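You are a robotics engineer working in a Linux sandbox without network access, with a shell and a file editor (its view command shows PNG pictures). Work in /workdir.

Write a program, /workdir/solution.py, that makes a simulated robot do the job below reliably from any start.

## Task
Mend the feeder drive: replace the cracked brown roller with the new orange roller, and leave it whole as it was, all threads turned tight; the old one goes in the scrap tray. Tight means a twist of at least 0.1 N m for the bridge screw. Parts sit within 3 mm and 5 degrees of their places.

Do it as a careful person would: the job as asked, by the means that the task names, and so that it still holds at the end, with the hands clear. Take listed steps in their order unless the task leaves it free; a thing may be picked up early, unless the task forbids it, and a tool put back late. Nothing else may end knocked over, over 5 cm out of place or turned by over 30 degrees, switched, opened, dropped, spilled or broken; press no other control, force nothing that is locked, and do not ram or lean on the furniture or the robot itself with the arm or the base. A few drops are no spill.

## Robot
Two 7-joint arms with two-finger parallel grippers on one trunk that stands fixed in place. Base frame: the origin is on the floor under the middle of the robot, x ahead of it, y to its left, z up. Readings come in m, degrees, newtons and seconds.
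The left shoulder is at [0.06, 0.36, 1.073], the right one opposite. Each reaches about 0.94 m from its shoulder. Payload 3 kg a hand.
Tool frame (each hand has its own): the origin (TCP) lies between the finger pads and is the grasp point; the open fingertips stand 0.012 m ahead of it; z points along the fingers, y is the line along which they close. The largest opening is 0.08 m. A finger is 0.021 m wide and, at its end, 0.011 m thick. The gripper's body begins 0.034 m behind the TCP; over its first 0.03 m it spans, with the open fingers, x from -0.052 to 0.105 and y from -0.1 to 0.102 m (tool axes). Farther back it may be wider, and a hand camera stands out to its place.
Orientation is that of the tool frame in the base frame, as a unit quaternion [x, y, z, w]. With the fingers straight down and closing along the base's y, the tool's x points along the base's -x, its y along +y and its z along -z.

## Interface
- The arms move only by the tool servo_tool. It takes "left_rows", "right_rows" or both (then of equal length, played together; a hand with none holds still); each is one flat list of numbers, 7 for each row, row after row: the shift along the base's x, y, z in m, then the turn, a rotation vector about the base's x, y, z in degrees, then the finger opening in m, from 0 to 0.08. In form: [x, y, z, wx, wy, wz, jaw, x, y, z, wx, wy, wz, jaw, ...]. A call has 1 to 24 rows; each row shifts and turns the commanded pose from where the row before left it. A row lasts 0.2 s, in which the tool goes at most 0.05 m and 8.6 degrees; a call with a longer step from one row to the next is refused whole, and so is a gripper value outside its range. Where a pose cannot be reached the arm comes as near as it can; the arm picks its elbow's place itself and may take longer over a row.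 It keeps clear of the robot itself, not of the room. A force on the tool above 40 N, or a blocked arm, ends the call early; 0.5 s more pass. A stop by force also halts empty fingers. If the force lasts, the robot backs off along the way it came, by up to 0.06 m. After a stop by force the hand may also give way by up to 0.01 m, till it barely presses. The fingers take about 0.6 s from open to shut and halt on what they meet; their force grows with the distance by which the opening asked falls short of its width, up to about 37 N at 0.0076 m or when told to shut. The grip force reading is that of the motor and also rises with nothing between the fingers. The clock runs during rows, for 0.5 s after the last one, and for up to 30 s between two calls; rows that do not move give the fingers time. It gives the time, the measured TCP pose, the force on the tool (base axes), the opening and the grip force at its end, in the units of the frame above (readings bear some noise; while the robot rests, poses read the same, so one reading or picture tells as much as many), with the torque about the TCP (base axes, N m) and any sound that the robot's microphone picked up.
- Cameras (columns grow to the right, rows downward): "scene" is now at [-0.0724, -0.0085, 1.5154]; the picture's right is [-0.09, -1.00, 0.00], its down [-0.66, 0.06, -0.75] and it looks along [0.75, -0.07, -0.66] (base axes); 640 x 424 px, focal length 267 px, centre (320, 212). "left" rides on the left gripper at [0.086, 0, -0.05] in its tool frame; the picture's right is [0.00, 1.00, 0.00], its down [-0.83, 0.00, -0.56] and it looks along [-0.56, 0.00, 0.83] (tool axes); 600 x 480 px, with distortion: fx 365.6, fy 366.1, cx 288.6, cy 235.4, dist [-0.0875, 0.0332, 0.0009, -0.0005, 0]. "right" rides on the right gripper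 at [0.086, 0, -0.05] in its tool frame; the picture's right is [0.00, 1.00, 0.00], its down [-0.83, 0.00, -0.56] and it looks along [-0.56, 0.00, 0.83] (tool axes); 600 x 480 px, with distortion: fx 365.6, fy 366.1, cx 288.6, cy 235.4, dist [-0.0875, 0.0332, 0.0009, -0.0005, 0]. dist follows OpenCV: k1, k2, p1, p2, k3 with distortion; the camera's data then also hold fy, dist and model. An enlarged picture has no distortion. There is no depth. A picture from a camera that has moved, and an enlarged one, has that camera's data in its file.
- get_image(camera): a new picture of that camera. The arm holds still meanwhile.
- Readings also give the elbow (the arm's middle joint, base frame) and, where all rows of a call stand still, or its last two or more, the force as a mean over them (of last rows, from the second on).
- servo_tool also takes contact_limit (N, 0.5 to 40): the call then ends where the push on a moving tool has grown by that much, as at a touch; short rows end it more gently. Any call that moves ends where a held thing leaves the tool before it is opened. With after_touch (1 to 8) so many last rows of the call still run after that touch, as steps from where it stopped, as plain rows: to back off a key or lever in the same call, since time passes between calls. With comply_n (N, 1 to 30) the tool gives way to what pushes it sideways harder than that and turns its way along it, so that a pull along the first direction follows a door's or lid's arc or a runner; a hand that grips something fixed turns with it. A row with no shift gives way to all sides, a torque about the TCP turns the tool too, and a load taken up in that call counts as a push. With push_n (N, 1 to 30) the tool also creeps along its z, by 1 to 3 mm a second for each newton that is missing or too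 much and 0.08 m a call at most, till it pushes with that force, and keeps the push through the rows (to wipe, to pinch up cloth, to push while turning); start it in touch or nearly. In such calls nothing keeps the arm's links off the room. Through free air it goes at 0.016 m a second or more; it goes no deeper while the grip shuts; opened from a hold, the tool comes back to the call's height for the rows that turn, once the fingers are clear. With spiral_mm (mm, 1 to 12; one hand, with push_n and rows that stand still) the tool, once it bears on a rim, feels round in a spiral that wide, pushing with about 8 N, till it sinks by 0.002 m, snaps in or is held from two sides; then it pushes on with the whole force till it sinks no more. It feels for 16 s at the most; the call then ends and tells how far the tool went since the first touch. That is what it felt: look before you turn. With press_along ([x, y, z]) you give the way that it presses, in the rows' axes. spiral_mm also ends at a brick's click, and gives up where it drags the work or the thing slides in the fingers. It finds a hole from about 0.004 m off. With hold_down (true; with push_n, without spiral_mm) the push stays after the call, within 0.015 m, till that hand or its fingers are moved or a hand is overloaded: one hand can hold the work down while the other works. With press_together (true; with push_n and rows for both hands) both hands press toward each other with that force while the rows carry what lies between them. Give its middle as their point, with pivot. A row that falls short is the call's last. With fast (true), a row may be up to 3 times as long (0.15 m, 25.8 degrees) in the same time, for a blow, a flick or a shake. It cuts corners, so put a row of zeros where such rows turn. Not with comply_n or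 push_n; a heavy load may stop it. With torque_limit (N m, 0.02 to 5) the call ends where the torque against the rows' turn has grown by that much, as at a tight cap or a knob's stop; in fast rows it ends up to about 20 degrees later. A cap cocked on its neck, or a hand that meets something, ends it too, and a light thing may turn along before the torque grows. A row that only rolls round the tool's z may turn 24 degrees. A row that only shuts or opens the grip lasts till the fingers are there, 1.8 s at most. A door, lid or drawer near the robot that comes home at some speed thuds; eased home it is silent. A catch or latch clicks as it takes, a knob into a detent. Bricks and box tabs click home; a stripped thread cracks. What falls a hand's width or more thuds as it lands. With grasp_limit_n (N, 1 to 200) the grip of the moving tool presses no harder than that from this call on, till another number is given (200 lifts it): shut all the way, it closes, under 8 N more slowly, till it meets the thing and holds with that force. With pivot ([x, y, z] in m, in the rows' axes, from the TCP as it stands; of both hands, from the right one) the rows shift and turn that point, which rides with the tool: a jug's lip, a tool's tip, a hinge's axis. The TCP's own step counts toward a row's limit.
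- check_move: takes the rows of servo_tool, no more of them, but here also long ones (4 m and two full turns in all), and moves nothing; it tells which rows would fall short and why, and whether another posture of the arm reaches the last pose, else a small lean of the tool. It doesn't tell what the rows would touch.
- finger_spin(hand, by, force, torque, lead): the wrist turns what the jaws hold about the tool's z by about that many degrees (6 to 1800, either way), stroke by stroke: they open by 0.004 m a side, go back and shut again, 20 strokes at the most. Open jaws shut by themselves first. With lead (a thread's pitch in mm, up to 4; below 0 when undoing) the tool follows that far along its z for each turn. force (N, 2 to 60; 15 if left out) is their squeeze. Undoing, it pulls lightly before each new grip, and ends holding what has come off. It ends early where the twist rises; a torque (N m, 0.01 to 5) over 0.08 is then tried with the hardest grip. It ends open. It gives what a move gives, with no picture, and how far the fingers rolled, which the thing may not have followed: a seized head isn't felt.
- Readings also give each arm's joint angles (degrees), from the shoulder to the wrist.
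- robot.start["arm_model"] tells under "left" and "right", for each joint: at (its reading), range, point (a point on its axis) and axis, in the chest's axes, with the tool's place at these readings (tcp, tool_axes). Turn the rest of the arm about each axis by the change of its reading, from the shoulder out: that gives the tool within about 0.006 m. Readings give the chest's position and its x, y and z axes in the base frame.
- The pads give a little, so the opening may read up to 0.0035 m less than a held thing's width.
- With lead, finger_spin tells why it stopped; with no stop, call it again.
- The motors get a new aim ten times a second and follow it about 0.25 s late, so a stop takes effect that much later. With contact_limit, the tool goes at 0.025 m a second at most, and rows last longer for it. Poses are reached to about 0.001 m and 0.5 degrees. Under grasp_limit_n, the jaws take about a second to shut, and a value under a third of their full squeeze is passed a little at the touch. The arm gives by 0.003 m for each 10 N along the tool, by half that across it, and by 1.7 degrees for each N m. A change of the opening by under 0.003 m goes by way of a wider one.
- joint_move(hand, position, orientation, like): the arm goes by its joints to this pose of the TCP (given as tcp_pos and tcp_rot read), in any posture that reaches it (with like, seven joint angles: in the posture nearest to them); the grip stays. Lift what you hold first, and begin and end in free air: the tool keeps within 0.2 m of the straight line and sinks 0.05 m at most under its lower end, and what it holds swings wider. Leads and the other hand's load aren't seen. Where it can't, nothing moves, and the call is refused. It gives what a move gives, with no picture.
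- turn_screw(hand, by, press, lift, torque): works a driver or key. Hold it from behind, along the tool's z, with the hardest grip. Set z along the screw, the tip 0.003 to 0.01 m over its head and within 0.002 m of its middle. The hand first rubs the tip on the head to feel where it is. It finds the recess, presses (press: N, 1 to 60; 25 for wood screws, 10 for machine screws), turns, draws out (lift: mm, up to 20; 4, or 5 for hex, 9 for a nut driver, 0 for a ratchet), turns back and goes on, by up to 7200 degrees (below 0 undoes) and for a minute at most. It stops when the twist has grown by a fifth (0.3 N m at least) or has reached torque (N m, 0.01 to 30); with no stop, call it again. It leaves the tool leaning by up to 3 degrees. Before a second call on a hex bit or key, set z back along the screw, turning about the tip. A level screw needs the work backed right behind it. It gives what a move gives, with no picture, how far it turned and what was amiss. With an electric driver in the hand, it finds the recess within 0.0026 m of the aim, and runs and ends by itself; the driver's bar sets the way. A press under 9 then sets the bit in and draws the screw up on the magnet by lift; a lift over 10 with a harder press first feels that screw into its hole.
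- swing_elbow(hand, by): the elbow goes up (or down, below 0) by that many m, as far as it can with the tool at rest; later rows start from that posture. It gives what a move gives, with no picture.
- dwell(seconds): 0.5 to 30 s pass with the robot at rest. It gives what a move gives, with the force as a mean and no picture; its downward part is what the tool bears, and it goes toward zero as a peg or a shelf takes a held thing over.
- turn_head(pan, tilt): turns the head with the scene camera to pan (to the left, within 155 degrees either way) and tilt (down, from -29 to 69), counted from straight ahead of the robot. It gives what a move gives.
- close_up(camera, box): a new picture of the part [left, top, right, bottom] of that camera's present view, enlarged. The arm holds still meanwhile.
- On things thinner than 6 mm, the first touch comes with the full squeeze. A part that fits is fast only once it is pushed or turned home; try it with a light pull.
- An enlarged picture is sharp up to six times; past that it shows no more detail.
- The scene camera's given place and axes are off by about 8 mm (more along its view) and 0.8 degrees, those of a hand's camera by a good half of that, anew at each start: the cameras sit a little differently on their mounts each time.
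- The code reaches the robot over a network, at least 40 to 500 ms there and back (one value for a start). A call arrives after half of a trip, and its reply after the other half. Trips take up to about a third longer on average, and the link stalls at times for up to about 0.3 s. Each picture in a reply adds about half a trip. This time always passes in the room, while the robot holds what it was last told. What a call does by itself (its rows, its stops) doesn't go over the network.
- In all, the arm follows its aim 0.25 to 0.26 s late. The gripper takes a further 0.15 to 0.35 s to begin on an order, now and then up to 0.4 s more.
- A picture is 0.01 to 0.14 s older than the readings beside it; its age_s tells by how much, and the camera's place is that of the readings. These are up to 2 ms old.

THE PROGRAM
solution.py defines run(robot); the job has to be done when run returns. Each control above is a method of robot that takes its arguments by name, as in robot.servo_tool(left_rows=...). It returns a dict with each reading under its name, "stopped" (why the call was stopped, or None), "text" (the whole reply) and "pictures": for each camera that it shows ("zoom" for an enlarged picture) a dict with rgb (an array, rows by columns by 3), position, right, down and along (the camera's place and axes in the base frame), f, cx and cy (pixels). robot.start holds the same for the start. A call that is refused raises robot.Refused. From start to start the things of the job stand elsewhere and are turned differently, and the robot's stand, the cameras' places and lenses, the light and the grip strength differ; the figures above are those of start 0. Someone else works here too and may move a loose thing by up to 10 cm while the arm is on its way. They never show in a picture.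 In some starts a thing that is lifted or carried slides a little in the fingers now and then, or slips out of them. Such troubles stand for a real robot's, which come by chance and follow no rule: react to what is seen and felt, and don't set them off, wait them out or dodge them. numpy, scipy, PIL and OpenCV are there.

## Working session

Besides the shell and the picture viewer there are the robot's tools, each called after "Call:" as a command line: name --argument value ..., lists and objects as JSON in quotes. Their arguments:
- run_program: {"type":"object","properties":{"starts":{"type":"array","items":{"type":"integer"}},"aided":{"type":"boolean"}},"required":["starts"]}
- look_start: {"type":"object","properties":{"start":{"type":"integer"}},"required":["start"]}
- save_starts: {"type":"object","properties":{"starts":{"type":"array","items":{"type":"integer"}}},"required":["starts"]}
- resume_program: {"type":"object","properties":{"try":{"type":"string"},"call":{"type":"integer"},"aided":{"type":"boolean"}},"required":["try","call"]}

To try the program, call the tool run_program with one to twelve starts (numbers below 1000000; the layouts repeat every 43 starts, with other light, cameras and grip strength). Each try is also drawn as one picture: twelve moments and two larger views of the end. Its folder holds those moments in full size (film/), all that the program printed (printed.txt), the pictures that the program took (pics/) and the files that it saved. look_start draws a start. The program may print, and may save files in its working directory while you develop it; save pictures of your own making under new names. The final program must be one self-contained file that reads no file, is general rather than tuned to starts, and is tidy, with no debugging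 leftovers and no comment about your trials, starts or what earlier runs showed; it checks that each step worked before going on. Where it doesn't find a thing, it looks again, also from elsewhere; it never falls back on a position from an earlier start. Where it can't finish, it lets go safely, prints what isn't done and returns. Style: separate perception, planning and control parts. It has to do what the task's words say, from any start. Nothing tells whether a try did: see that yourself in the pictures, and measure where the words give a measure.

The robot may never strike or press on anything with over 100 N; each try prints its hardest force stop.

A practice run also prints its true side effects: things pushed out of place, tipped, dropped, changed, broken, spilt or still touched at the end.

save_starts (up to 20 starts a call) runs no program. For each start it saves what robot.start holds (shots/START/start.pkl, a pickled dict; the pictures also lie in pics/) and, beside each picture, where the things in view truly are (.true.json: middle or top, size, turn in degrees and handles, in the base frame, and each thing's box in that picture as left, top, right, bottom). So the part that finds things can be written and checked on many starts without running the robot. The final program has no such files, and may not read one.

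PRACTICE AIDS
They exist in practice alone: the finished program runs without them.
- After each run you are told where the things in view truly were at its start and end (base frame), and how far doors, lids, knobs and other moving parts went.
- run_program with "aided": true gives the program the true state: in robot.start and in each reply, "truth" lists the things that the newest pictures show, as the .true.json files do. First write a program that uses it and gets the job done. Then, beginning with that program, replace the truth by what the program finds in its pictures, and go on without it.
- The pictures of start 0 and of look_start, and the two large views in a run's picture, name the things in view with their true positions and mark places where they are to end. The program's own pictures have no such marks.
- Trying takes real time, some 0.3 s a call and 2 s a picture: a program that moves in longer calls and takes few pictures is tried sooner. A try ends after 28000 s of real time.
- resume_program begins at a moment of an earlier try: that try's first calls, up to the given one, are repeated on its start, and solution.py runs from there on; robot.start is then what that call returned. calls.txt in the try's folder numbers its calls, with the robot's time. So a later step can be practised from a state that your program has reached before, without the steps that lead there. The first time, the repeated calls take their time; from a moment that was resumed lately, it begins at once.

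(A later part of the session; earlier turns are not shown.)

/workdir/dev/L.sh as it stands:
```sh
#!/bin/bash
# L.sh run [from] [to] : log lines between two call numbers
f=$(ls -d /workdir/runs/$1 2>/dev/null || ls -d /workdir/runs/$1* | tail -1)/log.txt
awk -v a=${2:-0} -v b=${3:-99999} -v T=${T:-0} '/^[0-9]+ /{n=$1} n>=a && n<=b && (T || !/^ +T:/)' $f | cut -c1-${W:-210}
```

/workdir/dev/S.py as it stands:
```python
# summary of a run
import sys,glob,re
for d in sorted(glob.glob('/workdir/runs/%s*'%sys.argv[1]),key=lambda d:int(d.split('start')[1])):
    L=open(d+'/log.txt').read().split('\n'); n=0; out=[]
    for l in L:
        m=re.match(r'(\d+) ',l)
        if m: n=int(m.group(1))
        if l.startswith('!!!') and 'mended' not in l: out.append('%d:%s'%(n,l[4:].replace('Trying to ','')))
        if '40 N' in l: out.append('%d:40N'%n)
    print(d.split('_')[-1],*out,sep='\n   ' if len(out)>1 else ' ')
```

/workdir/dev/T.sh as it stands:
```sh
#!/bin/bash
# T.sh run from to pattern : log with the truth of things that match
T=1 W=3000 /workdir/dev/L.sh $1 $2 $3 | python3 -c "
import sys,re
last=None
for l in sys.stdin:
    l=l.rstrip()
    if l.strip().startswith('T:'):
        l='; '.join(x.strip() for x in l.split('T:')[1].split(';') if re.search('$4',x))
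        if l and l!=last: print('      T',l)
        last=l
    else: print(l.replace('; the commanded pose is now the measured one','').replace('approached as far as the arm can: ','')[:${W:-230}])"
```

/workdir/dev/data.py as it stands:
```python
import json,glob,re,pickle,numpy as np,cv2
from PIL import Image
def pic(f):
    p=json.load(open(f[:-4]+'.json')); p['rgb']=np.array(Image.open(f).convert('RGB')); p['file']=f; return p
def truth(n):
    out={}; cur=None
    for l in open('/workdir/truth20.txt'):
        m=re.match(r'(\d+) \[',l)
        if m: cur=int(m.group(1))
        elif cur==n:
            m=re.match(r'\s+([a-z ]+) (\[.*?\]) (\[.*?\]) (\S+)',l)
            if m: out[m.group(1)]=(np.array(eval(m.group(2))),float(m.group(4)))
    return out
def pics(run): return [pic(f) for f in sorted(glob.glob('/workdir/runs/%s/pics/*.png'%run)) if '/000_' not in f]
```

```bash
cd /workdir; python3 dev/S.py 057 | cut -c1-200; W=170 dev/T.sh 057_start56 270 420 screwb | grep -v "^      search" | cut -c1-170 | head -230
```

```text
start44
start51 339:put in the first screw: the screw doesn't go on its pin
start55
   47:take out the first screw: the right hand was stopped on its way
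   96:take out the first screw: the screw doesn't lift
   142:take out the second screw: the fingers missed the screw
start56
   283:40N
   298:40N
   324:put in the first screw: lost sight of the drive
   475:put in the first screw: the screw has tipped in the fingers
   480:40N
   566:40N
   579:put in the first screw: the drive is out of reach
   727:put in the first screw: the right hand can't get where it should
   915:put in the first screw: the right hand can't get where it should
   919:take the hands away: the right hand can't get where it should
   923:take the hands away: the right hand can't get where it should
   935:Not done: put in the first screw; put in the second screw; tighten the screws; put the screwdriver back; put the drive back in its place
270 r put_on.pick_up.move t522 [ 679.8 -251.   763.1] y-0/0.0 F [-0.3, -1.3, 0.3] Mz -0.02 g 0.0095 j6,42,4
271 r put_on.lay_down.travel t525 [ 674.5 -242.3  779.3] y-30/31.7 F [0.2, -0.5, -0.1] Mz 0.0 g 0.0095 j51,47,-38
272 r put_on.lay_down.feel t528 [ 673.2 -244.1  756.1] y-30/32.2 F [-1.0, -0.1, 0.5] Mz -0.04 g 0.0095 j50,51,-37 stopped in row 8 (right hand): touch
273 r put_on.lay_down.grip t530 [ 673.2 -244.1  756.1] y-30/32.2 F [0.0, -0.1, -0.3] Mz -0.02 g 0.0196 j50,51,-37
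274 r put_on.lay_down.move t531 [ 674.3 -244.1  796.2] y-30/32.2 F [-0.2, 0.1, 0.2] Mz 0.02 g 0.0196 j52,45,-39
275 r find.close_in.travel t534 [ 675.4 -244.2  808.5] y0/0.1 F [-0.2, 0.1, 0.4] Mz -0.02 g 0.0293 j11,36,0
276 close_up right find.close_in.measure
      T screwb [676, -425, 746] -52.0/0; screwb [673, -246, 744] -103.0/71
      fit fit_part [ 672.1 -247.8  747.4] y-0.4/0.0 q0.24 d [-2.9 -2.8 -2.9]
      fit fit_part [ 666.6 -244.9  751.3] y-0.4/0.0 q0.29 d [-5.5  2.9  3.9]
277 get_image right find.close_in.measure
      T screwb [673, -246, 744] -103.0/71
278 close_up right close_in.measure.examine
      locate screw (array([ 673.3, -245.9,  744.7]), 'y58/66 q0.30')
279 r find.close_in.travel t538 [ 676.  -246.6  800.7] y-32/0.2 F [0.4, 0.5, -0.2] Mz 0.01 g 0.0293 j16,36,-6
280 close_up right find.close_in.measure
      fit fit_part [ 678.4 -250.   743.6] y2.0/1.0 q0.52 d [ 1.9 -2.1 -2.7]
      fit fit_part [ 679.8 -250.9  741.7] y2.3/0.5 q0.53 d [ 1.3 -0.9 -2. ]
281 r put_on.pick_up.travel t540 [ 676.3 -249.   776.4] y-30/0.1 F [0.2, -0.3, -0.1] Mz -0.02 g 0.0293 j15,40,-5
282 r put_on.pick_up.feel t542 [ 676.2 -247.2  752.2] y-30/0.1 F [-0.2, -0.4, 1.1] Mz 0.0 g 0.0293 j15,43,-5
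283 r put_on.pick_up.grip t543 [ 675.9 -248.5  752.8] y-30/0.3 F [-0.8, 0.3, 0.4] Mz -0.01 g 0.0205 j15,43,-5 stopped in row 1 (right hand): the force on the tool passed 
284 r put_on.pick_up.feel t544 [ 677.  -249.5  755.8] y-30/0.2 F [-0.8, -0.2, 0.4] Mz 0.03 g 0.0096 j15,42,-5
285 r put_on.pick_up.move t545 [ 676.5 -248.3  764. ] y-30/0.4 F [-0.4, 0.7, 0.0] Mz -0.04 g 0.0096 j15,42,-5
286 r put_on.lay_down.travel t548 [ 672.1 -240.6  778.2] y-30/32.2 F [-0.2, -1.0, -0.7] Mz -0.02 g 0.0096 j52,48,-38
287 r put_on.lay_down.feel t550 [ 672.4 -241.1  756.7] y-30/32.2 F [-0.6, -0.1, 0.5] Mz -0.03 g 0.0096 j51,51,-37 stopped in row 8 (right hand): touch
288 r put_on.lay_down.grip t551 [ 672.5 -242.6  756.3] y-30/32.2 F [-0.3, -0.7, 0.3] Mz -0.05 g 0.0186 j51,51,-37
289 r put_on.lay_down.move t553 [ 672.  -242.8  795.8] y-30/32.2 F [-0.2, -0.3, -0.6] Mz -0.01 g 0.0186 j53,45,-39
290 r find.close_in.travel t556 [ 675.3 -246.1  807.4] y0/0.5 F [0.3, 0.6, -0.3] Mz 0.0 g 0.0287 j11,36,-1
291 close_up right find.close_in.measure
      T screwb [674, -242, 744] -95.0/71
      fit fit_part [ 670.3 -239.4  748.9] y0.2/0.0 q0.30 d [-4.7  5.6 -1.4]
      fit fit_part [ 674.1 -239.5  743.4] y-0.7/0.0 q0.27 d [ 3.7 -0.2 -5.5]
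292 get_image right find.close_in.measure
293 close_up right close_in.measure.examine
      locate screw (array([ 673.9, -240.6,  744.6]), 'y66/67 q0.38')
294 r find.close_in.travel t560 [ 676.8 -241.7  801.4] y-25/0.5 F [0.3, -0.3, 0.5] Mz 0.0 g 0.0287 j17,37,-6
295 close_up right find.close_in.measure
      fit fit_part [ 679.3 -243.6  745.3] y0.9/1.1 q0.66 d [ 1.9 -1.4 -0.9]
      fit fit_part [ 679.3 -243.6  745.1] y1.1/1.9 q0.64 d [ 0.1 -0.  -0.1]
296 r put_on.pick_up.travel t562 [ 677.4 -242.9  777. ] y-24/0.4 F [-0.8, -0.7, -0.1] Mz 0.01 g 0.0287 j16,40,-6
297 r put_on.pick_up.feel t564 [ 677.4 -243.9  751.7] y-24/0.3 F [0.3, 0.2, 1.4] Mz -0.04 g 0.0287 j16,43,-5
298 r put_on.pick_up.grip t565 [ 677.2 -244.   751.9] y-24/0.2 F [0.3, 0.1, -0.1] Mz -0.01 g 0.0155 j16,43,-5 stopped in row 1 (right hand): the force on the tool passed 
299 r put_on.pick_up.feel t567 [ 677.1 -243.6  756.6] y-24/0.2 F [-0.3, 0.7, 1.0] Mz -0.03 g 0.0096 j16,42,-5
300 r put_on.pick_up.move t568 [ 677.2 -244.2  764.5] y-24/0.1 F [-0.8, 0.2, 0.4] Mz 0.0 g 0.0096 j16,41,-5
301 r put_on.lay_down.travel t571 [ 658.3 -256.3  779.5] y-54/32.3 F [0.1, 0.0, 1.0] Mz -0.02 g 0.0096 j59,49,-44
302 r put_on.lay_down.feel t574 [ 657.1 -256.3  756.8] y-54/32.2 F [0.0, -0.1, 0.8] Mz 0.0 g 0.0096 j57,52,-42 stopped in row 8 (right hand): touch
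303 r put_on.lay_down.grip t575 [ 657.1 -256.3  756.7] y-54/32.2 F [1.3, -0.7, -0.6] Mz -0.01 g 0.0186 j57,52,-42
304 r put_on.lay_down.move t576 [ 657.3 -254.3  795.1] y-54/32.0 F [0.0, -0.9, 0.1] Mz -0.02 g 0.0186 j60,47,-45
305 r find.close_in.travel t580 [ 662.7 -261.2  806. ] y15/0.3 F [0.3, -0.3, -0.2] Mz 0.01 g 0.0288 j11,34,-2
306 close_up right find.close_in.measure
      T screwb [660, -259, 744] -125.0/71
      fit fit_part [ 660.7 -263.   745.6] y0.7/0.0 q0.28 d [ 0.7 -3.  -4.7]
      fit fit_part [ 664.8 -257.9  736.6] y1.5/0.0 q0.34 d [ 4.2  5.  -9. ]
307 get_image right find.close_in.measure
308 close_up right close_in.measure.examine
      locate screw (array([ 659.9, -259.6,  744.4]), 'y44/72 q0.31')
309 r find.close_in.travel t585 [ 657.  -258.2  803.9] y-45/8.3 F [-0.3, -0.5, 0.0] Mz -0.01 g 0.0288 j16,35,-8
310 close_up right find.close_in.measure
      fit fit_part [ 667.8 -265.9  738.3] y-4.4/1.4 q0.60 d [ 5.2 -3.6 -7.4]
      fit fit_part [ 665.5 -263.7  737.7] y-8.2/2.4 q0.45 d [-2.5  2.1 -0.5]
311 get_image right find.close_in.measure
312 close_up right close_in.measure.examine
      locate screw None
313 r find.close_in.travel t593 [ 658.8 -258.2  951.4] y97/8.1 F [0.3, -0.3, -0.5] Mz -0.01 g 0.0288 j-8,20,17
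314 r find.close_in.travel t596 [ 659.5 -257.4  802.9] y120/7.9 F [0.2, -0.5, 0.1] Mz 0.03 g 0.0288 j-11,37,20
315 close_up right find.close_in.measure
      fit fit_part [ 663.1 -263.6  746. ] y-7.3/0.3 q0.75 d [ 0.5 -1.3  0.3]
      fit fit_part [ 663.1 -263.6  746. ] y-7.4/0.3 q0.70 d [-0.  0. -0.]
316 r put_on.pick_up.travel t602 [ 659.3 -259.4  807.7] y25/7.9 F [-0.6, 0.6, -0.1] Mz -0.02 g 0.0288 j3,34,5
317 r put_on.pick_up.travel t605 [ 661.9 -260.8  776.2] y-53/7.9 F [0.4, 0.1, 0.2] Mz -0.02 g 0.0288 j16,39,-8
318 r put_on.pick_up.feel t607 [ 661.7 -261.3  753.1] y-53/7.9 F [-0.6, -0.3, 1.5] Mz 0.0 g 0.0286 j16,42,-7
319 r put_on.pick_up.grip t608 [ 661.8 -261.4  753.1] y-53/7.7 F [0.2, 0.6, 2.1] Mz 0.01 g 0.0096 j16,42,-8
320 r put_on.pick_up.feel t609 [ 659.3 -260.7  757.2] y-53/7.9 F [1.5, 0.1, -0.9] Mz 0.03 g 0.0096 j16,41,-8
321 r put_on.pick_up.move t610 [ 661.7 -260.4  764.2] y-53/7.8 F [-0.8, 1.1, -0.3] Mz 0.0 g 0.0096 j16,40,-8
322 r put_on.sight_drive.travel t618 [710.2 -85.2 813.8] y16/63.5 F [0.1, -0.2, 0.0] Mz 0.02 g 0.0096 j-30,65,55
323 r put_on.sight_drive.travel t618 [710.1 -85.1 813.8] y16/63.5 F [0.6, 0.2, -0.1] Mz -0.04 g 0.0096 j-30,65,55
324 get_image right put_in.put_on.sight_drive
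      T screwb [718, -83, 808] -30.0/0
      fit fit_drive [715.2  -8.7 740.7] y-73.9/0.1 q0.43 d [-2.3 17.4  0.3]
      fit fit_drive [716.  -13.4 740.7] y-73.8/0.0 q0.44 d [ 2.9 16.7  0.2]
      fit fit_drive [713.9  -4.8 740.7] y-73.9/0.1 q0.45 d [-6.9 17.   0.3]
      fit fit_drive [716.9 -13.4 740.9] y-73.5/0.1 q0.40 d [ 3.6 17.5  0.4]
      fit fit_drive [713.7  -5.1 740.6] y-73.6/0.1 q0.43 d [-7.1 16.6  0.2]
      fit fit_drive [755.7 -28.8 741.3] y-128.9/0.2 q0.14 d [10.1 -2.2  1.3]
      fit fit_drive [748.8 -38.7 742. ] y-128.6/0.3 q0.20 d [22.2 -1.3  2. ]
      fit fit_drive [738.4 -46.7 742.3] y-132.4/0.3 q0.29 d [35.1 -2.2  2.3]
      fit fit_drive [759.7 -32.8 741. ] y-129.4/0.1 q0.18 d [10.7  2.8  1. ]
      fit fit_drive [765.5 -19.2 740.9] y-131.4/0.2 q0.21 d [-3.5 -1.6  0.9]
!!! Trying to put in the first screw: lost sight of the drive
325 l recover.withdraw.grip t620 [ 449.4  447.5 1079.8] y-0/0.3 F [0.1, -0.1, 0.4] Mz -0.02 g 0.0457 j-12,-26,-1
326 r recover.withdraw t622 [709.6 -85.6 861.7] y16/64.0 F [-0.6, 0.2, -0.7] Mz -0.02 g 0.0096 j-37,68,64
327 r withdraw.lay_down.travel t628 [ 670.9 -241.2  779.5] y-44/32.5 F [-0.1, -0.2, -0.5] Mz 0.01 g 0.0096 j-44,73,68
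328 r withdraw.lay_down.feel t630 [ 670.5 -240.4  755.7] y-44/32.5 F [0.4, -0.3, 0.7] Mz 0.0 g 0.0096 j-45,79,68 stopped in row 8 (right hand): touch
329 r withdraw.lay_down.grip t632 [ 670.3 -239.1  756.5] y-44/32.5 F [-0.3, -0.5, -1.0] Mz 0.01 g 0.0186 j-45,79,68
330 r withdraw.lay_down.move t633 [ 669.9 -240.2  796.3] y-44/32.5 F [1.0, -0.2, 0.5] Mz 0.01 g 0.0186 j-47,75,72
331 r find.close_in.travel t637 [ 675.3 -246.1  804.7] y-0/0.2 F [-1.4, 0.8, -0.6] Mz 0.01 g 0.0286 j-51,83,78
332 close_up right find.close_in.measure
      T screwb [675, -244, 744] -113.0/71
      fit fit_part [ 673.5 -243.7  747.4] y3.6/0.0 q0.20 d [-1.5  1.3 -2.9]
      fit fit_part [ 676.2 -242.4  740.8] y3.7/0.0 q0.21 d [ 2.9  1.1 -6.6]
333 get_image right find.close_in.measure
334 close_up right close_in.measure.examine
      locate screw None
335 r find.close_in.travel t641 [ 675.1 -244.6  809.3] y-45/0.4 F [-1.0, -0.9, 0.5] Mz -0.01 g 0.0286 j-50,81,77
336 close_up right find.close_in.measure
      fit fit_part [ 673.3 -244.   741.3] y-0.9/0.0 q0.35 d [-1.7  1.  -9. ]
      fit fit_part [ 675.2 -242.7  739.8] y-6.6/0.0 q0.35 d [ 1.9  1.4 -1.5]
337 get_image right find.close_in.measure
      T screwb [676, -425, 746] -52.0/0; screwb [675, -244, 744] -113.0/71
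338 close_up right close_in.measure.examine
      locate screw (array([ 673.7, -243.3,  744.4]), 'y47/71 q0.58')
339 r find.close_in.travel t644 [ 678.  -245.4  800.9] y-43/0.3 F [0.0, 0.8, 0.7] Mz 0.04 g 0.0286 j-51,82,76
340 close_up right find.close_in.measure
      fit fit_part [ 679.3 -249.3  739.8] y2.9/1.9 q0.58 d [ 2.8 -3.3 -6. ]
      fit fit_part [ 681.3 -250.5  732.4] y9.4/2.3 q0.43 d [ 1.7 -1.1 -7.5]
341 get_image right find.close_in.measure
342 close_up right close_in.measure.examine
      locate screw None
343 r find.leads.travel t649 [ 595.  -248.1  942.3] y0/0.1 F [0.5, -0.1, 0.2] Mz -0.02 g 0.0797 j-64,76,94
344 get_image right pick_up.find.leads
345 close_up right find.leads.examine
      locate screw None
346 close_up right find.leads.examine
      locate screw None
347 close_up right find.leads.examine
      locate screw None
348 close_up right find.leads.examine
      locate screw None
349 close_up right find.leads.examine
      locate screw None
350 close_up right find.leads.examine
      locate screw None
351 r find.leads.travel t659 [ 674.5 -323.4  939.6] y90/0.1 F [-0.5, -0.8, -0.4] Mz 0.0 g 0.0797 j-62,81,94
352 get_image right pick_up.find.leads
      T screwb [675, -244, 744] -113.0/71
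353 close_up right find.leads.examine
      locate screw None
354 close_up right find.leads.examine
      locate screw None
355 close_up right find.leads.examine
      locate screw (array([ 675.9, -246.2,  744.4]), 'y49/71 q0.81')
356 close_up right find.leads.examine
      locate screw None
357 close_up right find.leads.examine
      locate screw None
358 close_up right find.leads.examine
      locate screw None
359 r find.close_in.travel t672 [ 678.7 -248.8  802.9] y-41/0.1 F [-0.6, -0.3, 0.2] Mz -0.03 g 0.0289 j-51,82,77
360 close_up right find.close_in.measure
      fit fit_part [ 677.6 -247.4  744.2] y-0.7/0.2 q0.72 d [-1.3  1.4 -1.5]
      fit fit_part [ 681.3 -250.6  737.1] y0.8/2.0 q0.57 d [ 3.8 -3.2 -7.2]
361 get_image right find.close_in.measure
      T screwb [676, -425, 746] -52.0/0; screwb [675, -244, 744] -113.0/71
362 close_up right close_in.measure.examine
      locate screw (array([ 674.1, -244.6,  746.2]), 'y-3/180 q0.45')
363 r find.close_in.travel t677 [ 674.6 -242.8  804.7] y15/31.7 F [-0.2, -0.5, -0.6] Mz 0.0 g 0.0289 j-62,81,71
364 close_up right find.close_in.measure
      fit fit_part [ 677.2 -245.7  740.6] y15.2/0.0 q0.32 d [ 3.1 -1.  -1.5]
      fit fit_part [ 680.6 -244.8  738.7] y-2.0/0.0 q0.30 d [ 3.5 -0.1 -1.9]
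365 get_image right find.close_in.measure
      T screwb [675, -244, 744] -113.0/71
366 close_up right close_in.measure.examine
      locate screw (array([ 673.1, -244.9,  744.4]), 'y50/72 q0.68')
367 r find.close_in.travel t682 [ 676.2 -247.6  803.9] y-40/0.3 F [0.2, -0.4, -0.2] Mz 0.02 g 0.0289 j-51,83,78
368 close_up right find.close_in.measure
      fit fit_part [ 681.4 -249.1  738.1] y-0.3/2.5 q0.53 d [ 5.3 -1.7 -7.6]
      fit fit_part [ 681.4 -249.1  738. ] y-0.4/3.4 q0.54 d [ 0.  -0.  -0.1]
369 get_image right find.close_in.measure
      T screwb [676, -425, 746] -52.0/0; screwb [675, -244, 744] -113.0/71
370 close_up right close_in.measure.examine
      locate screw None
371 r find.close_in.travel t686 [ 669.6 -246.   805. ] y-10/0.0 F [-0.3, 0.1, 0.4] Mz -0.01 g 0.0289 j-52,83,78
372 close_up right find.close_in.measure
      fit fit_part [ 683.  -247.5  737.7] y-2.4/1.8 q0.53 d [ 6.9 -0.1 -7.9]
      fit fit_part [ 683.7 -247.3  737.3] y-0.5/2.9 q0.53 d [ 0.6  0.2 -0.4]
373 get_image right find.close_in.measure
      T screwb [675, -244, 744] -113.0/71
374 close_up right close_in.measure.examine
      locate screw (array([ 675.3, -244. ,  744.4]), 'y47/72 q0.57')
375 r put_on.pick_up.travel t690 [ 676.4 -249.2  775.7] y-43/0.2 F [0.8, 0.4, -0.3] Mz 0.0 g 0.0289 j-49,82,73
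376 r put_on.pick_up.feel t693 [ 678.1 -248.3  753.5] y-43/0.2 F [0.9, -0.3, 0.0] Mz 0.03 g 0.0289 j-48,83,71 stopped in row 7 (right hand): touch
377 r put_on.pick_up.grip t694 [ 678.1 -248.3  753.4] y-43/0.2 F [-1.2, 0.5, 1.0] Mz -0.03 g 0.0096 j-48,83,71
378 r put_on.pick_up.feel t695 [ 676.6 -246.4  755.2] y-43/0.2 F [-0.6, 0.1, -0.3] Mz 0.01 g 0.0096 j-48,82,71
379 r put_on.pick_up.move t696 [ 677.3 -247.4  764. ] y-43/0.2 F [0.3, 0.4, 0.2] Mz 0.01 g 0.0096 j-49,82,72
380 r put_on.lay_down.travel t699 [ 671.5 -241.5  779.7] y-43/32.0 F [0.3, 0.1, -0.2] Mz -0.03 g 0.0096 j-44,71,67
381 r put_on.lay_down.feel t701 [ 672.1 -242.1  756.2] y-43/32.0 F [-0.3, 0.3, -1.0] Mz -0.01 g 0.0096 j-43,73,65 stopped in row 8 (right hand): touch
382 r put_on.lay_down.grip t702 [ 672.7 -243.2  756. ] y-43/32.0 F [-0.2, -0.2, -1.3] Mz -0.02 g 0.0185 j-43,73,65
383 r put_on.lay_down.move t704 [ 671.7 -240.6  795.8] y-43/32.0 F [-0.3, -0.1, 0.1] Mz -0.01 g 0.0185 j-45,70,69
384 r find.close_in.travel t707 [ 674.7 -243.5  805.5] y-0/0.2 F [0.4, 0.1, -0.4] Mz 0.02 g 0.0284 j-50,80,76
385 close_up right find.close_in.measure
      T screwb [673, -242, 744] -118.0/71
      fit fit_part [ 675.2 -239.4  742.2] y-6.4/0.0 q0.27 d [ 0.2  5.6 -8.1]
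      fit fit_part [ 676.1 -239.3  741. ] y-11.9/0.0 q0.22 d [ 0.8  0.2 -1.2]
386 get_image right find.close_in.measure
387 close_up right close_in.measure.examine
      locate screw (array([ 672.4, -240.8,  744.4]), 'y57/72 q0.53')
388 r find.close_in.travel t711 [ 675.7 -244.4  801.9] y-33/0.1 F [-0.2, 0.1, -0.7] Mz 0.0 g 0.0284 j-50,79,75
389 close_up right find.close_in.measure
      fit fit_part [ 675.8 -242.6  745.6] y0.6/0.9 q0.60 d [ 0.2  0.3 -0. ]
      fit fit_part [ 675.9 -242.7  745.5] y0.8/1.1 q0.60 d [ 0.1 -0.1 -0.1]
390 r put_on.pick_up.travel t713 [ 676.6 -244.9  778.2] y-33/0.1 F [1.1, -0.2, -0.9] Mz -0.01 g 0.0284 j-49,81,73
391 r put_on.pick_up.feel t715 [ 677.2 -243.3  751.6] y-33/0.0 F [-0.6, -0.2, -0.7] Mz -0.01 g 0.0284 j-48,82,70
392 r put_on.pick_up.grip t717 [ 677.3 -243.   751.6] y-33/0.0 F [0.3, -0.3, -0.3] Mz 0.03 g 0.0094 j-48,82,70
393 r put_on.pick_up.feel t718 [ 678.  -244.2  757.7] y-33/0.0 F [0.3, 0.2, -0.2] Mz -0.01 g 0.0094 j-48,82,71
394 r put_on.pick_up.move t719 [ 677.  -243.1  764.5] y-33/0.0 F [0.5, -0.4, -0.2] Mz 0.03 g 0.0094 j-48,82,72
395 r put_on.lay_down.travel t722 [ 673.9 -243.6  781.3] y-33/31.9 F [0.6, 0.9, 0.0] Mz 0.0 g 0.0094 j-46,69,65
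396 r put_on.lay_down.feel t724 [ 673.1 -244.2  756.3] y-33/31.9 F [0.3, -0.1, 0.0] Mz 0.0 g 0.0094 j-45,71,63 stopped in row 8 (right hand): touch
397 r put_on.lay_down.grip t726 [ 673.  -245.2  755.5] y-33/31.9 F [0.0, 0.8, -0.8] Mz 0.02 g 0.0195 j-45,71,63
398 r put_on.lay_down.move t727 [ 672.7 -245.5  794.1] y-33/32.0 F [-0.3, -0.3, -0.5] Mz -0.03 g 0.0195 j-47,67,66
399 r find.close_in.travel t730 [ 676.6 -244.3  806.9] y0/0.3 F [0.3, -0.6, -0.3] Mz 0.01 g 0.0295 j-49,76,73
400 close_up right find.close_in.measure
      T screwb [675, -246, 744] -121.0/71
      fit fit_part [ 676.4 -244.   742. ] y-2.0/0.0 q0.29 d [ 1.4  1.  -8.3]
      fit fit_part [ 675.6 -244.   743.1] y1.6/0.0 q0.33 d [-0.7 -0.   1. ]
401 get_image right find.close_in.measure
402 close_up right close_in.measure.examine
      locate screw None
403 r find.close_in.travel t734 [ 673.8 -246.1  805.6] y-45/0.3 F [0.5, 0.0, -0.6] Mz -0.01 g 0.0295 j-49,75,72
404 close_up right find.close_in.measure
      fit fit_part [ 674.4 -240.6  748.7] y-1.5/0.0 q0.40 d [-0.6  4.4 -1.6]
      fit fit_part [ 677.9 -245.   742. ] y-2.5/0.0 q0.42 d [ 3.6 -4.3 -6.7]
405 get_image right find.close_in.measure
      T screwb [676, -425, 746] -52.0/0; screwb [675, -246, 744] -121.0/71
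406 close_up right close_in.measure.examine
      locate screw None
407 r find.leads.travel t739 [ 596.4 -246.6  940.7] y-0/0.3 F [0.8, -0.2, -0.7] Mz 0.01 g 0.0795 j-64,69,91
408 get_image right pick_up.find.leads
409 close_up right find.leads.examine
      locate screw None
410 close_up right find.leads.examine
```

```bash
cd /workdir; for s in 44 51 55 56; do echo start $s; grep -E "^[0-9]+ r " runs/057_start$s/log.txt | awk '{for(i=1;i<=NF;i++) if($i ~ /^j-?[0-9]+,/) print $1":"substr($i,2)}' | awk 'NR%12==0' | tr '\n' ' '; echo; done; W=200 dev/L.sh 057_start56 700 728 | grep -v "fit\|locate\|search"|cut -c1-260 | tail -12; cat dev/t41.py
```

```text
start 44
22:22,55,7 36:14,37,6 48:14,36,6 60:-25,51,49 73:12,37,8 86:17,59,10 98:-2,69,43 110:-2,70,45 122:16,55,11 136:10,44,14 149:11,46,11 162:1,49,23 194:20,46,-11 207:26,46,-6 221:37,47,-18 235:37,48,-19 249:39,39,-21 262:1,39,19 274:1,39,20 286:2,39,18 299:13,44,-11 313:36,58,-20 325:11,61,19 337:11,61,20 349:12,62,18 364:12,19,8 377:12,33,-2 390:27,41,5 405:35,47,-16 
start 51
22:25,65,6 36:24,44,-2 48:24,43,-2 60:-12,53,41 73:-8,43,6 86:6,66,41 98:8,65,39 110:27,54,8 123:20,45,9 137:20,49,7 150:12,52,17 183:-12,32,15 198:7,54,23 212:17,47,11 226:20,49,10 240:16,44,7 252:17,44,7 264:16,44,7 276:17,44,6 288:17,44,6 300:17,43,6 312:17,44,6 324:17,44,6 336:17,45,6 350:2,47,10 363:18,40,5 376:29,44,-7 388:30,44,-8 400:3,46,22 415:31,56,2 429:11,63,33 441:37,58,-8 453:24,58,11 466:8,54,-1 480:10,29,14 494:18,46,21 507:8,48,-1 521:30,47,-2 535:29,65,-2 
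start 55
22:26,65,2 36:27,38,-1 49:-12,48,42 62:-14,49,44 74:-16,50,46 86:-15,50,45 100:21,42,10 113:-18,49,50 126:21,41,11 139:6,67,43 153:29,58,5 165:29,57,5 178:27,58,8 191:15,60,-1 204:-8,40,9 217:-2,63,35 250:9,45,22 263:-13,40,13 276:21,41,8 290:22,41,8 306:21,37,5 319:-13,49,42 331:27,37,-1 343:28,38,-2 355:29,37,-3 371:32,56,-0 385:10,64,35 397:37,58,-7 409:38,58,-8 421:38,58,-8 435:12,42,-1 448:11,37,9 462:26,45,10 476:33,40,-4 492:3,-24,-16 
start 56
22:25,48,-3 34:27,49,-5 46:26,49,-4 59:16,48,9 72:34,55,-1 84:35,54,-2 96:8,62,38 109:-10,41,4 122:20,48,8 135:11,50,20 167:3,34,4 181:13,50,17 194:23,49,4 208:4,60,18 224:4,44,12 250:14,41,-2 271:51,47,-38 287:51,51,-37 303:57,52,-42 322:-30,65,55 359:-51,82,77 383:-45,70,69 399:-49,76,73 425:-44,63,64 456:-49,79,69 474:-30,65,55 503:-49,82,74 521:-53,83,77 537:6,34,4 556:9,35,-1 575:-21,43,26 594:31,38,-26 615:38,42,-29 654:71,63,-51 687:51,56,-44 706:52,56,-45 724:52,54,-44 743:83,33,-74 784:76,70,-57 813:58,60,-50 845:80,47,-72 875:74,71,-54 894:76,75,-58 913:57,60,-51 928:75,73,-56 
718 get_image right find.close_in.measure
719 close_up right close_in.measure.examine
720 r put_on.pick_up.travel t1208 [ 677.5 -241.3  778.9] y-28/0.2 F [-0.6, -0.1, 0.2] Mz -0.01 g 0.0294 j53,53,-46 
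721 r put_on.pick_up.feel t1210 [ 677.  -241.1  752.7] y-28/0.2 F [0.2, 0.0, 0.0] Mz -0.02 g 0.0294 j52,56,-43 
722 r put_on.pick_up.grip t1212 [ 677.7 -240.8  753.2] y-28/0.2 F [-0.6, -0.5, -0.1] Mz 0.02 g 0.0096 j52,56,-43 
723 r put_on.pick_up.feel t1213 [ 677.4 -240.5  756.3] y-28/0.2 F [0.4, 0.1, -0.5] Mz 0.0 g 0.0096 j52,55,-44 
724 r put_on.pick_up.move t1214 [ 677.2 -240.7  764.5] y-28/0.2 F [0.6, 0.0, -0.9] Mz 0.0 g 0.0096 j52,54,-44 
725 r put_on.sight_drive.travel t1219 [ 708.8 -102.7  825.7] y12/63.3 F [0.0, 0.1, 1.0] Mz -0.01 g 0.0096 j93,98,-73 right hand out of reach, approached as far as the arm can: row 22 (row 22: joint 2,
726 r put_on.sight_drive.travel t1220 [710.4 -99.3 828.5] y12/63.7 F [-0.3, 0.3, 0.4] Mz -0.02 g 0.0096 j93,98,-73 right hand out of reach, approached as far as the arm can: row 1 (row 1: joint 2, 5 a
727 r put_on.sight_drive.travel t1220 [710.2 -98.8 827.7] y12/63.6 F [-0.1, -0.1, 0.3] Mz -0.03 g 0.0096 j93,98,-73 right hand out of reach, approached as far as the arm can: row 1 (row 1: joint 2, 5 
!!! Trying to put in the first screw: the right hand can't get where it should
728 l recover.withdraw.grip t1222 [ 449.1  448.3 1079. ] y-0/0.3 F [0.7, -0.4, -0.2] Mz 0.01 g 0.0457 j-12,-27,-1 
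exec(open('/workdir/dev/lib.py').read())
import sys
ims=[]
for a in sys.argv[1:]:
    run,ns=a.split(':'); ns=[int(x) for x in ns.split(',')]
    for m,v in runviews(run):
        if m['n'] in ns:
            im=Image.fromarray(v.image.astype(np.uint8)); im=im.resize((400,320),Image.LANCZOS); ImageDraw.Draw(im).text((3,3),f"{run} {m['n']} {v.size}",fill=(255,255,0)); ims.append(im)
sheet(ims,4)
```

```bash
cd /workdir; W=220 dev/T.sh 057_start55 36 50 screwb | grep -v "^      search" | cut -c1-250; W=220 dev/T.sh 057_start55 84 99 screwb | cut -c1-250;  W=220 dev/T.sh 057_start55 136 143 screwb | cut -c1-250
```

```text
36 r undo.straddle.feel t81 [637.2 -79.9 803.7] y-50/0.6 F [-0.1, 1.8, 0.2] Mz -0.02 g 0.0187 j27,38,-1 stopped in row 10 (right hand): touch
37 r undo.straddle.move t82 [637.2 -81.  805.4] y-50/0.6 F [-0.3, -0.3, -0.5] Mz 0.0 g 0.019 j27,38,-1
38 r take_out.undo.grip t84 [637.2 -81.  805.3] y-50/0.7 F [0.4, -0.4, 0.0] Mz -0.01 g 0.0091 j27,38,-1
39 r take_out.undo.roll t87 [634.9 -81.3 805.2] y195/0.5 F [-2.1, 1.0, -2.9] Mz 0.01 g 0.009 j-12,48,42
40 r undo.swing_back.grip t89 [636.8 -80.4 808. ] y195/0.6 F [-0.9, -0.4, -1.1] Mz -0.01 g 0.0191 j-12,48,42
41 r take_out.undo.swing_back t92 [635.7 -80.2 807.3] y-50/0.4 F [-0.1, 0.8, -0.9] Mz 0.01 g 0.0191 j27,38,-1
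42 r take_out.undo.grip t94 [635.6 -80.3 807.4] y-49/0.5 F [-1.2, -0.6, 0.8] Mz 0.03 g 0.0098 j27,38,-1
43 r take_out.undo.roll t97 [636.1 -79.5 807.4] y194/0.3 F [0.3, 0.7, -0.5] Mz -0.06 g 0.0098 j-13,49,43
44 r undo.swing_back.grip t99 [636.1 -79.5 807.3] y194/0.4 F [-0.2, -0.3, -0.2] Mz 0.01 g 0.0189 j-13,48,43
45 r take_out.undo.swing_back t102 [635.8 -79.5 807. ] y-50/0.6 F [0.5, -0.4, -0.4] Mz -0.01 g 0.0189 j27,38,-1
46 r take_out.undo.grip t104 [635.1 -79.9 807.6] y-50/0.7 F [-1.9, -2.4, 1.0] Mz -0.01 g 0.0093 j27,38,-1
47 r take_out.undo.roll t108 [635.7 -80.5 809.7] y190/0.4 F [-0.1, 1.0, 0.8] Mz -0.01 g 0.0001 j-12,48,42 stopped in row 11 (right hand): the held thing left the tool
!!! Trying to take out the first screw: the right hand was stopped on its way
48 l recover.withdraw.grip t109 [ 451.2  447.8 1078.7] y-0/0.2 F [-0.1, -0.4, -0.5] Mz -0.04 g 0.0802 j-7,-26,-5
49 r recover.withdraw.grip t110 [635.7 -80.5 809.8] y190/0.5 F [0.2, 0.3, -0.1] Mz 0.01 g 0.0189 j-12,48,42
50 r recover.withdraw t113 [635.4 -81.1 860.3] y190/0.5 F [-0.5, 0.1, -0.1] Mz 0.0 g 0.0189 j-15,42,46
84 r take_out.undo.grip t190 [634.3 -78.5 805.7] y-49/0.5 F [0.9, 0.5, -0.3] Mz -0.03 g 0.0097 j24,38,2
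85 r take_out.undo.roll t193 [635.  -79.9 807.2] y196/0.8 F [1.8, -0.2, 0.4] Mz -0.01 g 0.0096 j-15,50,45
86 r undo.screw_holds.feel t195 [635.2 -78.8 808.5] y195/0.7 F [2.0, -1.4, -0.9] Mz 0.01 g 0.0096 j-15,50,45
87 r undo.screw_holds.move t196 [634.8 -79.1 807.9] y195/0.8 F [3.2, -2.1, -0.5] Mz 0.0 g 0.0096 j-15,50,45
88 r undo.leave_screw.grip t198 [634.8 -78.8 806.9] y195/0.8 F [0.8, 0.8, -0.7] Mz 0.0 g 0.019 j-15,50,45
89 r undo.leave_screw.move t199 [634.5 -79.  837.1] y195/0.9 F [0.3, -0.6, -0.3] Mz 0.03 g 0.019 j-16,47,47
90 r undo.leave_screw.roll t202 [635.1 -79.1 838.5] y-28/0.7 F [-0.6, -0.5, 0.4] Mz 0.05 g 0.019 j16,34,11
91 r take_off.sight_drive.travel t204 [633.7 -79.8 856.8] y-27/0.7 F [-0.3, 0.3, 0.0] Mz -0.02 g 0.019 j15,32,11
92 get_image right take_out.take_off.sight_drive
      T screwb [698, 45, 789] -117.0/0; screwb [636, -80, 793] -176.0/0
      search orange [ 676. -166.  740.] y0 q0.87
      fit fit_part [ 680.9 -173.   750.1] y-18.5/0.0 q0.22 d [ 4.9 -7.  -0.4]
      fit fit_part [ 687.2 -180.1  750.2] y-10.4/0.0 q0.92 d [ 8.2 -4.7  0.1]
      fit fit_drive [667.7 -18.1 739.8] y-116.7/0.1 q0.82 d [-0.9  1.3 -1.7]
93 r take_out.take_off.move t206 [637.5 -81.2 833.2] y-26/0.5 F [-0.4, 0.4, 0.5] Mz 0.01 g 0.019 j16,35,10
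94 r take_out.take_off.feel t208 [636.3 -81.5 804.1] y-26/0.5 F [-0.1, -0.2, 2.2] Mz 0.01 g 0.0191 j17,38,9
95 r take_out.take_off.grip t210 [636.6 -81.  804.4] y-26/0.5 F [1.7, 1.8, 1.1] Mz -0.01 g 0.0097 j17,38,9
96 r take_out.take_off.feel t212 [636.4 -81.5 804.4] y-26/0.4 F [0.3, 1.1, -0.4] Mz -0.03 g 0.0097 j17,38,9 stopped in row 2 (right hand): touch
!!! Trying to take out the first screw: the screw doesn't lift
97 l recover.withdraw.grip t213 [ 451.2  447.8 1078.7] y-0/0.2 F [-0.9, -0.8, 0.2] Mz -0.04 g 0.0802 j-7,-26,-5
98 r recover.withdraw.grip t215 [636.4 -81.5 804.4] y-26/0.5 F [-0.4, 0.2, -0.1] Mz 0.0 g 0.0198 j17,38,9
99 r recover.withdraw t217 [636.5 -81.7 855. ] y-26/0.5 F [1.4, 0.2, 1.3] Mz -0.01 g 0.0198 j16,32,10
136 r undo.swing_back.grip t286 [696.9  43.3 805.9] y204/0.5 F [0.4, 0.0, -0.1] Mz -0.02 g 0.0194 j6,67,43
137 r take_out.undo.swing_back t289 [698.   43.4 805.7] y-40/0.2 F [0.1, -0.5, -0.5] Mz -0.01 g 0.0194 j29,57,5
138 r take_out.undo.grip t291 [698.1  43.5 805.8] y-40/0.2 F [0.8, 0.9, 0.2] Mz 0.03 g 0.0093 j29,57,5
139 r take_out.undo.roll t294 [697.1  44.6 807.4] y204/0.4 F [-4.6, -0.5, 0.0] Mz 0.01 g 0.0093 j6,67,43
140 r undo.swing_back.grip t296 [697.1  44.6 807.4] y204/0.4 F [-0.3, 0.4, 0.4] Mz -0.01 g 0.0193 j6,67,43
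141 r take_out.undo.swing_back t300 [698.6  44.  808.7] y-40/0.2 F [0.4, -0.6, -0.4] Mz 0.0 g 0.0193 j29,57,5
142 r take_out.undo.grip t302 [698.5  44.  809.2] y-40/0.4 F [0.0, -0.5, 1.3] Mz -0.01 g 0.0001 j29,57,5
!!! Trying to take out the second screw: the fingers missed the screw
143 l recover.withdraw.grip t303 [ 451.1  447.8 1078.7] y-0/0.2 F [0.3, 1.3, -0.4] Mz -0.02 g 0.0802 j-7,-26,-5
```

```bash
cd /workdir; cat dev/lib.py; cat dev/t43.py; cat dev/mk_screws.py; cat dev/e40.py
```

```text
import sys,glob; sys.path.insert(0,'/workdir/dev')
import data, pickle
from PIL import Image,ImageDraw
for f in sorted(glob.glob('/workdir/src/[1-6]_*.py')): exec(compile(open(f).read(),f,'exec'))
np.set_printoptions(precision=4,suppress=True,linewidth=170)
def draw(view,frame,edges,k=3,pad=25,size=None,text=''):
    px=view.project(apply(frame,edges[:,:3])); lo=np.maximum(px.min(0)-pad,0).astype(int); hi=np.minimum(px.max(0)+pad,view.size).astype(int)
    if size: k=min(size[0]/(hi[0]-lo[0]),size[1]/(hi[1]-lo[1]))
    im=Image.fromarray(view.image[lo[1]:hi[1],lo[0]:hi[0]].astype(np.uint8)); im=im.resize((int(im.width*k),int(im.height*k)),Image.BICUBIC); d=ImageDraw.Draw(im)
    for u,v in (px-lo)*k: d.ellipse([u-1,v-1,u+1,v+1],fill=(0,255,255))
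    d.text((3,3),text,fill=(255,255,0)); return im
def sheet(ims,cols,out='/workdir/m.png'):
    w=max(i.width for i in ims); h=max(i.height for i in ims); W=Image.new('RGB',(cols*w,h*((len(ims)+cols-1)//cols)))
    for k,im in enumerate(ims): W.paste(im,(k%cols*w,k//cols*h))
    W.save(out)

MOUNT=pose([.086,0,-.05],Rotation.from_matrix(np.array([[0,1,0],[-.8272,0,-.5619],[-.5619,0,.8272]]).T).as_matrix())
def handview(p,gap=.08):
    v=View(p)
    if '_right' in p['file'] or '_left' in p['file']: v.mask_fingers(v.frame@inv(MOUNT),gap)
    return v
def runviews(run):
    """[(meta, View)] for the hand pictures of a run"""
    import json
    meta=pickle.load(open(f'/workdir/runs/{run}/meta.pkl','rb'))
    files=[f for f in sorted(glob.glob(f'/workdir/runs/{run}/pics/*.png')) if '/000_' not in f and ('_right' in f or '_left' in f or ('_zoom' in f and data.pic(f)['position'][2]<1.35))]
    out=[]
    for (n,m),f in zip(sorted(meta.items()),files):
        aim=pose((m['aim'][:3,3]),m['measured'][:3,:3]); v=View(data.pic(f),aim@m['mount']); v.file=f
        if '_zoom' not in f: v.mask_fingers(aim,m['gap'])
        m['n']=n; m['aim']=aim; out.append((m,v))
    return out
THINGS={t.name:t for t in list(globals().values()) if isinstance(t,Thing)}; THINGS['screw']=SCREWS[0]; THINGS['screw2']=SCREWS[1]
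def layout_of(run,which=-1):
    meta=pickle.load(open(f'/workdir/runs/{run}/meta.pkl','rb')); ms=[meta[k] for k in sorted(meta)]
    zs=[f for f in sorted(glob.glob(f'/workdir/runs/{run}/pics/*zoom.png'))]
    L=Layout(); L.places.update({THINGS[k]:v for k,v in ms[which]['places'].items()})
    import os
    if os.path.exists(f'/workdir/runs/{run}/clutter.npy'): L.clutter=np.load(f'/workdir/runs/{run}/clutter.npy')
    else:
        v=View(data.pic(zs[1])); P={THINGS[k]:v_ for k,v_ in ms[3]['places'].items()}; P[DRIVE]=ms[2]['places']['feeder drive']
        v.frame[:3,3]-=(spot(v,DRIVE)-P[DRIVE])[:3,3]*(1,1,0); L.clutter=clutter(v,P)
    return L
def topmap(L,text='',k=2):
    H=L.clutter; im=np.full(H.shape+(3,),200,np.uint8); im[H==NO_BENCH]=60; im[H==LOW]=(120,120,220); im[H==TALL]=(40,40,160)
    im[(overreach('right',CELLS)>0)&(H==0)]=150; im[(abs(overreach('left',CELLS)-.05)<.003)]=(0,160,0)
    for t,f in L.places.items(): im[cells_of(apply(f,t.top))]=(220,60,30)
    im=Image.fromarray(im[::-1,::-1]).resize((H.shape[1]*k,H.shape[0]*k),0); ImageDraw.Draw(im).text((3,3),text,fill=(255,255,0)); return im
exec(open('/workdir/dev/lib.py').read())
import os,time,copy
from multiprocessing import Pool
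S=SCREWS[0]
C=pickle.load(open('/workdir/dev/screws.pkl','rb'))
pos=[c for c in C if c['truth'] and c['truth']['centre'][2]<.785]; up=[c for c in pos if c['truth']['tilt']<3 and c['truth']['centre'][2]<.75]
pos=[c for c in pos if not any(c is u for u in up)]+up[::4]
neg=[c for c in C if not c['truth']][::10]
SC=float(os.environ.get('SC',6)); GAIN=int(os.environ.get('GAIN',1))
if os.environ.get('X'): exec(open(os.environ['X']).read())
def view_of(c):
    p=data.pic(c['file']); v=View(p,c['frame'])
    scale=v.focal[0]/norm(c['point']-v.frame[:3,3])/1e3; k=SC/scale
    v.image=cv2.resize(v.image,None,fx=k,fy=k,interpolation=cv2.INTER_AREA if k<1 else cv2.INTER_CUBIC); kk=np.array(v.image.shape[1::-1])/v.size
    v.size=np.array(v.image.shape[1::-1]); v.focal=v.focal*kk; v.centre=v.centre*kk; v.clear=np.ones(v.image.shape[:2],np.uint8)
    if GAIN:
        u,w=v.project(c['point']).astype(int); v.image*=128/v.image[max(0,w-60):w+60,max(0,u-60):u+60].mean()
    return v
def one(c):
    v=view_of(c); t0=time.time(); t=c['truth']; rng=np.random.default_rng(c['n'])
    T,q=screw_pose(v,c['point']+rng.uniform(-.0025,.0025,3)*(1,1,0),c['drive'])
    ok=None
    if t and T is not None: ok=abs(tilt_of(T)-t['tilt'])<10 and norm(apply(T,(0,0,.0062))-t['centre'])<.004
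    name=f"{c['run'][:3]}_{c['run'][9:]} {c['n']} "+(f"t{t['tilt']}" if t else 'neg')+f" q{q:.2f}"+(f">{tilt_of(T):.0f}" if T is not None else '')
    v.image=np.clip(v.image,0,255); im=draw(v,T,part_edges(v,T,S.pieces),size=(160,160),text=name) if T is not None else None
    return ok,q,name,im,time.time()-t0
with Pool() as p: R=p.map(one,pos+neg)
P,N=R[:len(pos)],R[len(pos):]
good=np.array([r[1] for r in P if r[0]]); wrong=np.array([r[1] for r in P if not r[0]]); nq=np.array([r[1] for r in N])
print('pos',len(P),'right',len(good),'pct',np.percentile(good,[0,5,10,25,50]).round(2),'wrong',np.sort(wrong).round(2),'neg top',np.sort(nq)[-8:].round(2),'t %.1f'%np.mean([r[4] for r in R]))
ims=[r[3] for r in P if not r[0] and r[3]][:20]+[r[3] for r in sorted([r for r in P if r[0]],key=lambda r:r[1])[:10]]+[r[3] for r in sorted(N,key=lambda r:-r[1])[:10]]
sheet([i for i in ims if i],10)
# dataset of screw close-ups: view, point, truth
exec(open('/workdir/dev/lib.py').read())
import os
cases=[]; seen=set()
for run in sorted(glob.glob('/workdir/runs/0[3-9][0-9]_*')):
    if not os.path.exists(run+'/meta.pkl'): continue
    try: vs=runviews(run.split('/')[-1])
    except Exception as e: continue
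    if not any(m['truth'] for m,v in vs): continue
    for m,v in vs:
        if 'zoom' not in v.file or not('find' in m['who'] or m['who']==''): continue
        c=v.frame[:3,3]; ray=v.ray(v.size/2)
        near=[t for k,_ in sorted(vs,key=lambda x:abs(x[0]['n']-m['n'])) if abs(k['n']-m['n'])<=2 for t in k['truth'] or [] if t['name']=='bridge screw']
        far=[t for k,_ in vs if abs(k['n']-m['n'])<=60 for t in k['truth'] or [] if t['name']=='bridge screw']
        T=[t for t in near if norm(v.project(np.array(t['centre']))-v.size/2)<110]; T.sort(key=lambda t:norm(v.project(np.array(t['centre']))-v.size/2))
        if T:
            t=T[0]; key=(run,tuple(np.round(t['centre'],2)),round(t['tilt']/10),round(hand_yaw('right',m['aim'])/30),round(lean_of(m['aim'])/15),round(m['aim'][2,3]/.04))
            p=np.array(t['centre']); p=c+(p-c)*(0.749-c[2])/(p[2]-c[2])
        else:
            t=None; p=c+ray*(0.749-c[2])/ray[2]; key=(run,tuple(np.round(p/.02)))
            if any(v.sees(np.array([x['centre']]),-30)[0] for x in far): continue
        if key in seen: continue
        seen.add(key); cases.append(dict(run=run.split('/')[-1],n=m['n'],file=v.file,frame=v.frame,point=p,truth=t,drive=m['places']['feeder drive'],stack=m['stack']))
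pickle.dump(cases,open('/workdir/dev/screws.pkl','wb'))
from collections import Counter
print(Counter((round(c['truth']['centre'][2]*1e3),round(c['truth']['tilt'])) if c['truth'] else None for c in cases))
ims=[]
for c in cases:
    t=c['truth']
    if t and not (t['tilt']<3 and t['centre'][2]<.75):
        v=View(data.pic(c['file']),c['frame']); u,w=v.project(np.array(t['centre'])); im=Image.fromarray(v.image.astype(np.uint8)).crop((u-100,w-100,u+100,w+100)).resize((160,160)); ImageDraw.Draw(im).text((2,2),f"{c['run'][:3]}_{c['run'][9:]} {c['n']} z{t['centre'][2]*1e3:.0f} t{t['tilt']}",fill=(255,255,0)); ims.append(im)
ims=ims[19:]; sheet([i.resize((130,130)) for i in ims[:96]],12)

def _screws(self):
    self.right.park()
    r=self.robot.get_image(camera='scene')
    return [t for t in r['truth'] if t['name']=='bridge screw']
def _leantest(self):
    h=self.right
    tool=self.layout.free_spot('right',[(0,0,.012,.13)],upright((0,0,BENCH+.012),0),h.aim)
    if tool is None: tool=upright((.66,-.45,BENCH+.012),0)
    for a in (0,20,26,32,38,-32,-40,-48,-56):
        t=tipped(upright(tool[:3,3],0 if a<0 else 180),a); t=raised(t,sunk(t,BENCH))
        try:
            h.travel(raised(t,.05),.029); h.feel(raised(t,-.004),3)
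            log('LEAN',a,'pitch',round(pitch_of(t)),'camz',round(apply(t,(.086,0,-.05))[2]*1e3),'touch over expected',round((h.aim[2,3]-t[2,3])*1e3,1)); h.move(raised(h.aim,.06))
        except Setback as e: log('LEAN',a,e); h.aim=h.measured
def _shoot(self,p):
    h=self.right; rng=self.rng
    for i,yaw in enumerate(np.array([-50,10,70,130,-20,100])+rng.uniform(-10,10,6)):
        t=upright((*p[:2],p[2]+.06),yaw) if i<4 else upright((*p[:2],BENCH+.2),yaw)@pose((rng.uniform(0,.12),rng.uniform(-.08,.08),0))
        t=leaned('right',self.layout.above(hand_shape(.029),t))
        if t is None: continue
        try:
            h.travel(t,.029 if i<4 else .08)
        except Setback as e: h.aim=h.measured; continue
        h.look(); h.look_closely(p+rng.uniform(-.002,.002,3))
def _exp(self):
    h=self.right; self.rng=rng=np.random.default_rng(int(abs(self.drive[0,3])*1e6))
    if LEANTEST: _leantest(self)
    for k,S in enumerate(SCREWS):
        self.take_out(S)
        for j in range(1):
            self.pick_up(h,S)
            if k==0: h.move(tipped(raised(h.aim,.01),25))
            else: h.travel(self.drive@upright((rng.uniform(-.1,.1),rng.uniform(-.045,.045),.085),90))
            at=h.aim[:3,3].copy(); h.release(.03); self.robot.dwell(seconds=8); h.move(raised(h.aim,.05))
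            T=_screws(self); log('SCREWS',T)
            t=min(T,key=lambda t:norm(np.array(t['centre'])[:2]-at[:2])+(1 if t['tilt']<2 and k==0 else 0))
            _shoot(self,np.array(t['centre']))
_steps=Job.steps
Job.steps=lambda self:_steps(self)[:2]+[('exp',lambda:_exp(self))]
_att=Job.attempt
def attempt(self,name,step):
    if name!='exp': return _att(self,name,step)
    try: step()
    except Setback as e: print('exp',e)
    return True
Job.attempt=attempt
LEANTEST=False
```

```bash
cd /workdir; python3 dev/t41.py 057_start56:280,310,312,315,340,355,360,368
```

```text
(no output)
```

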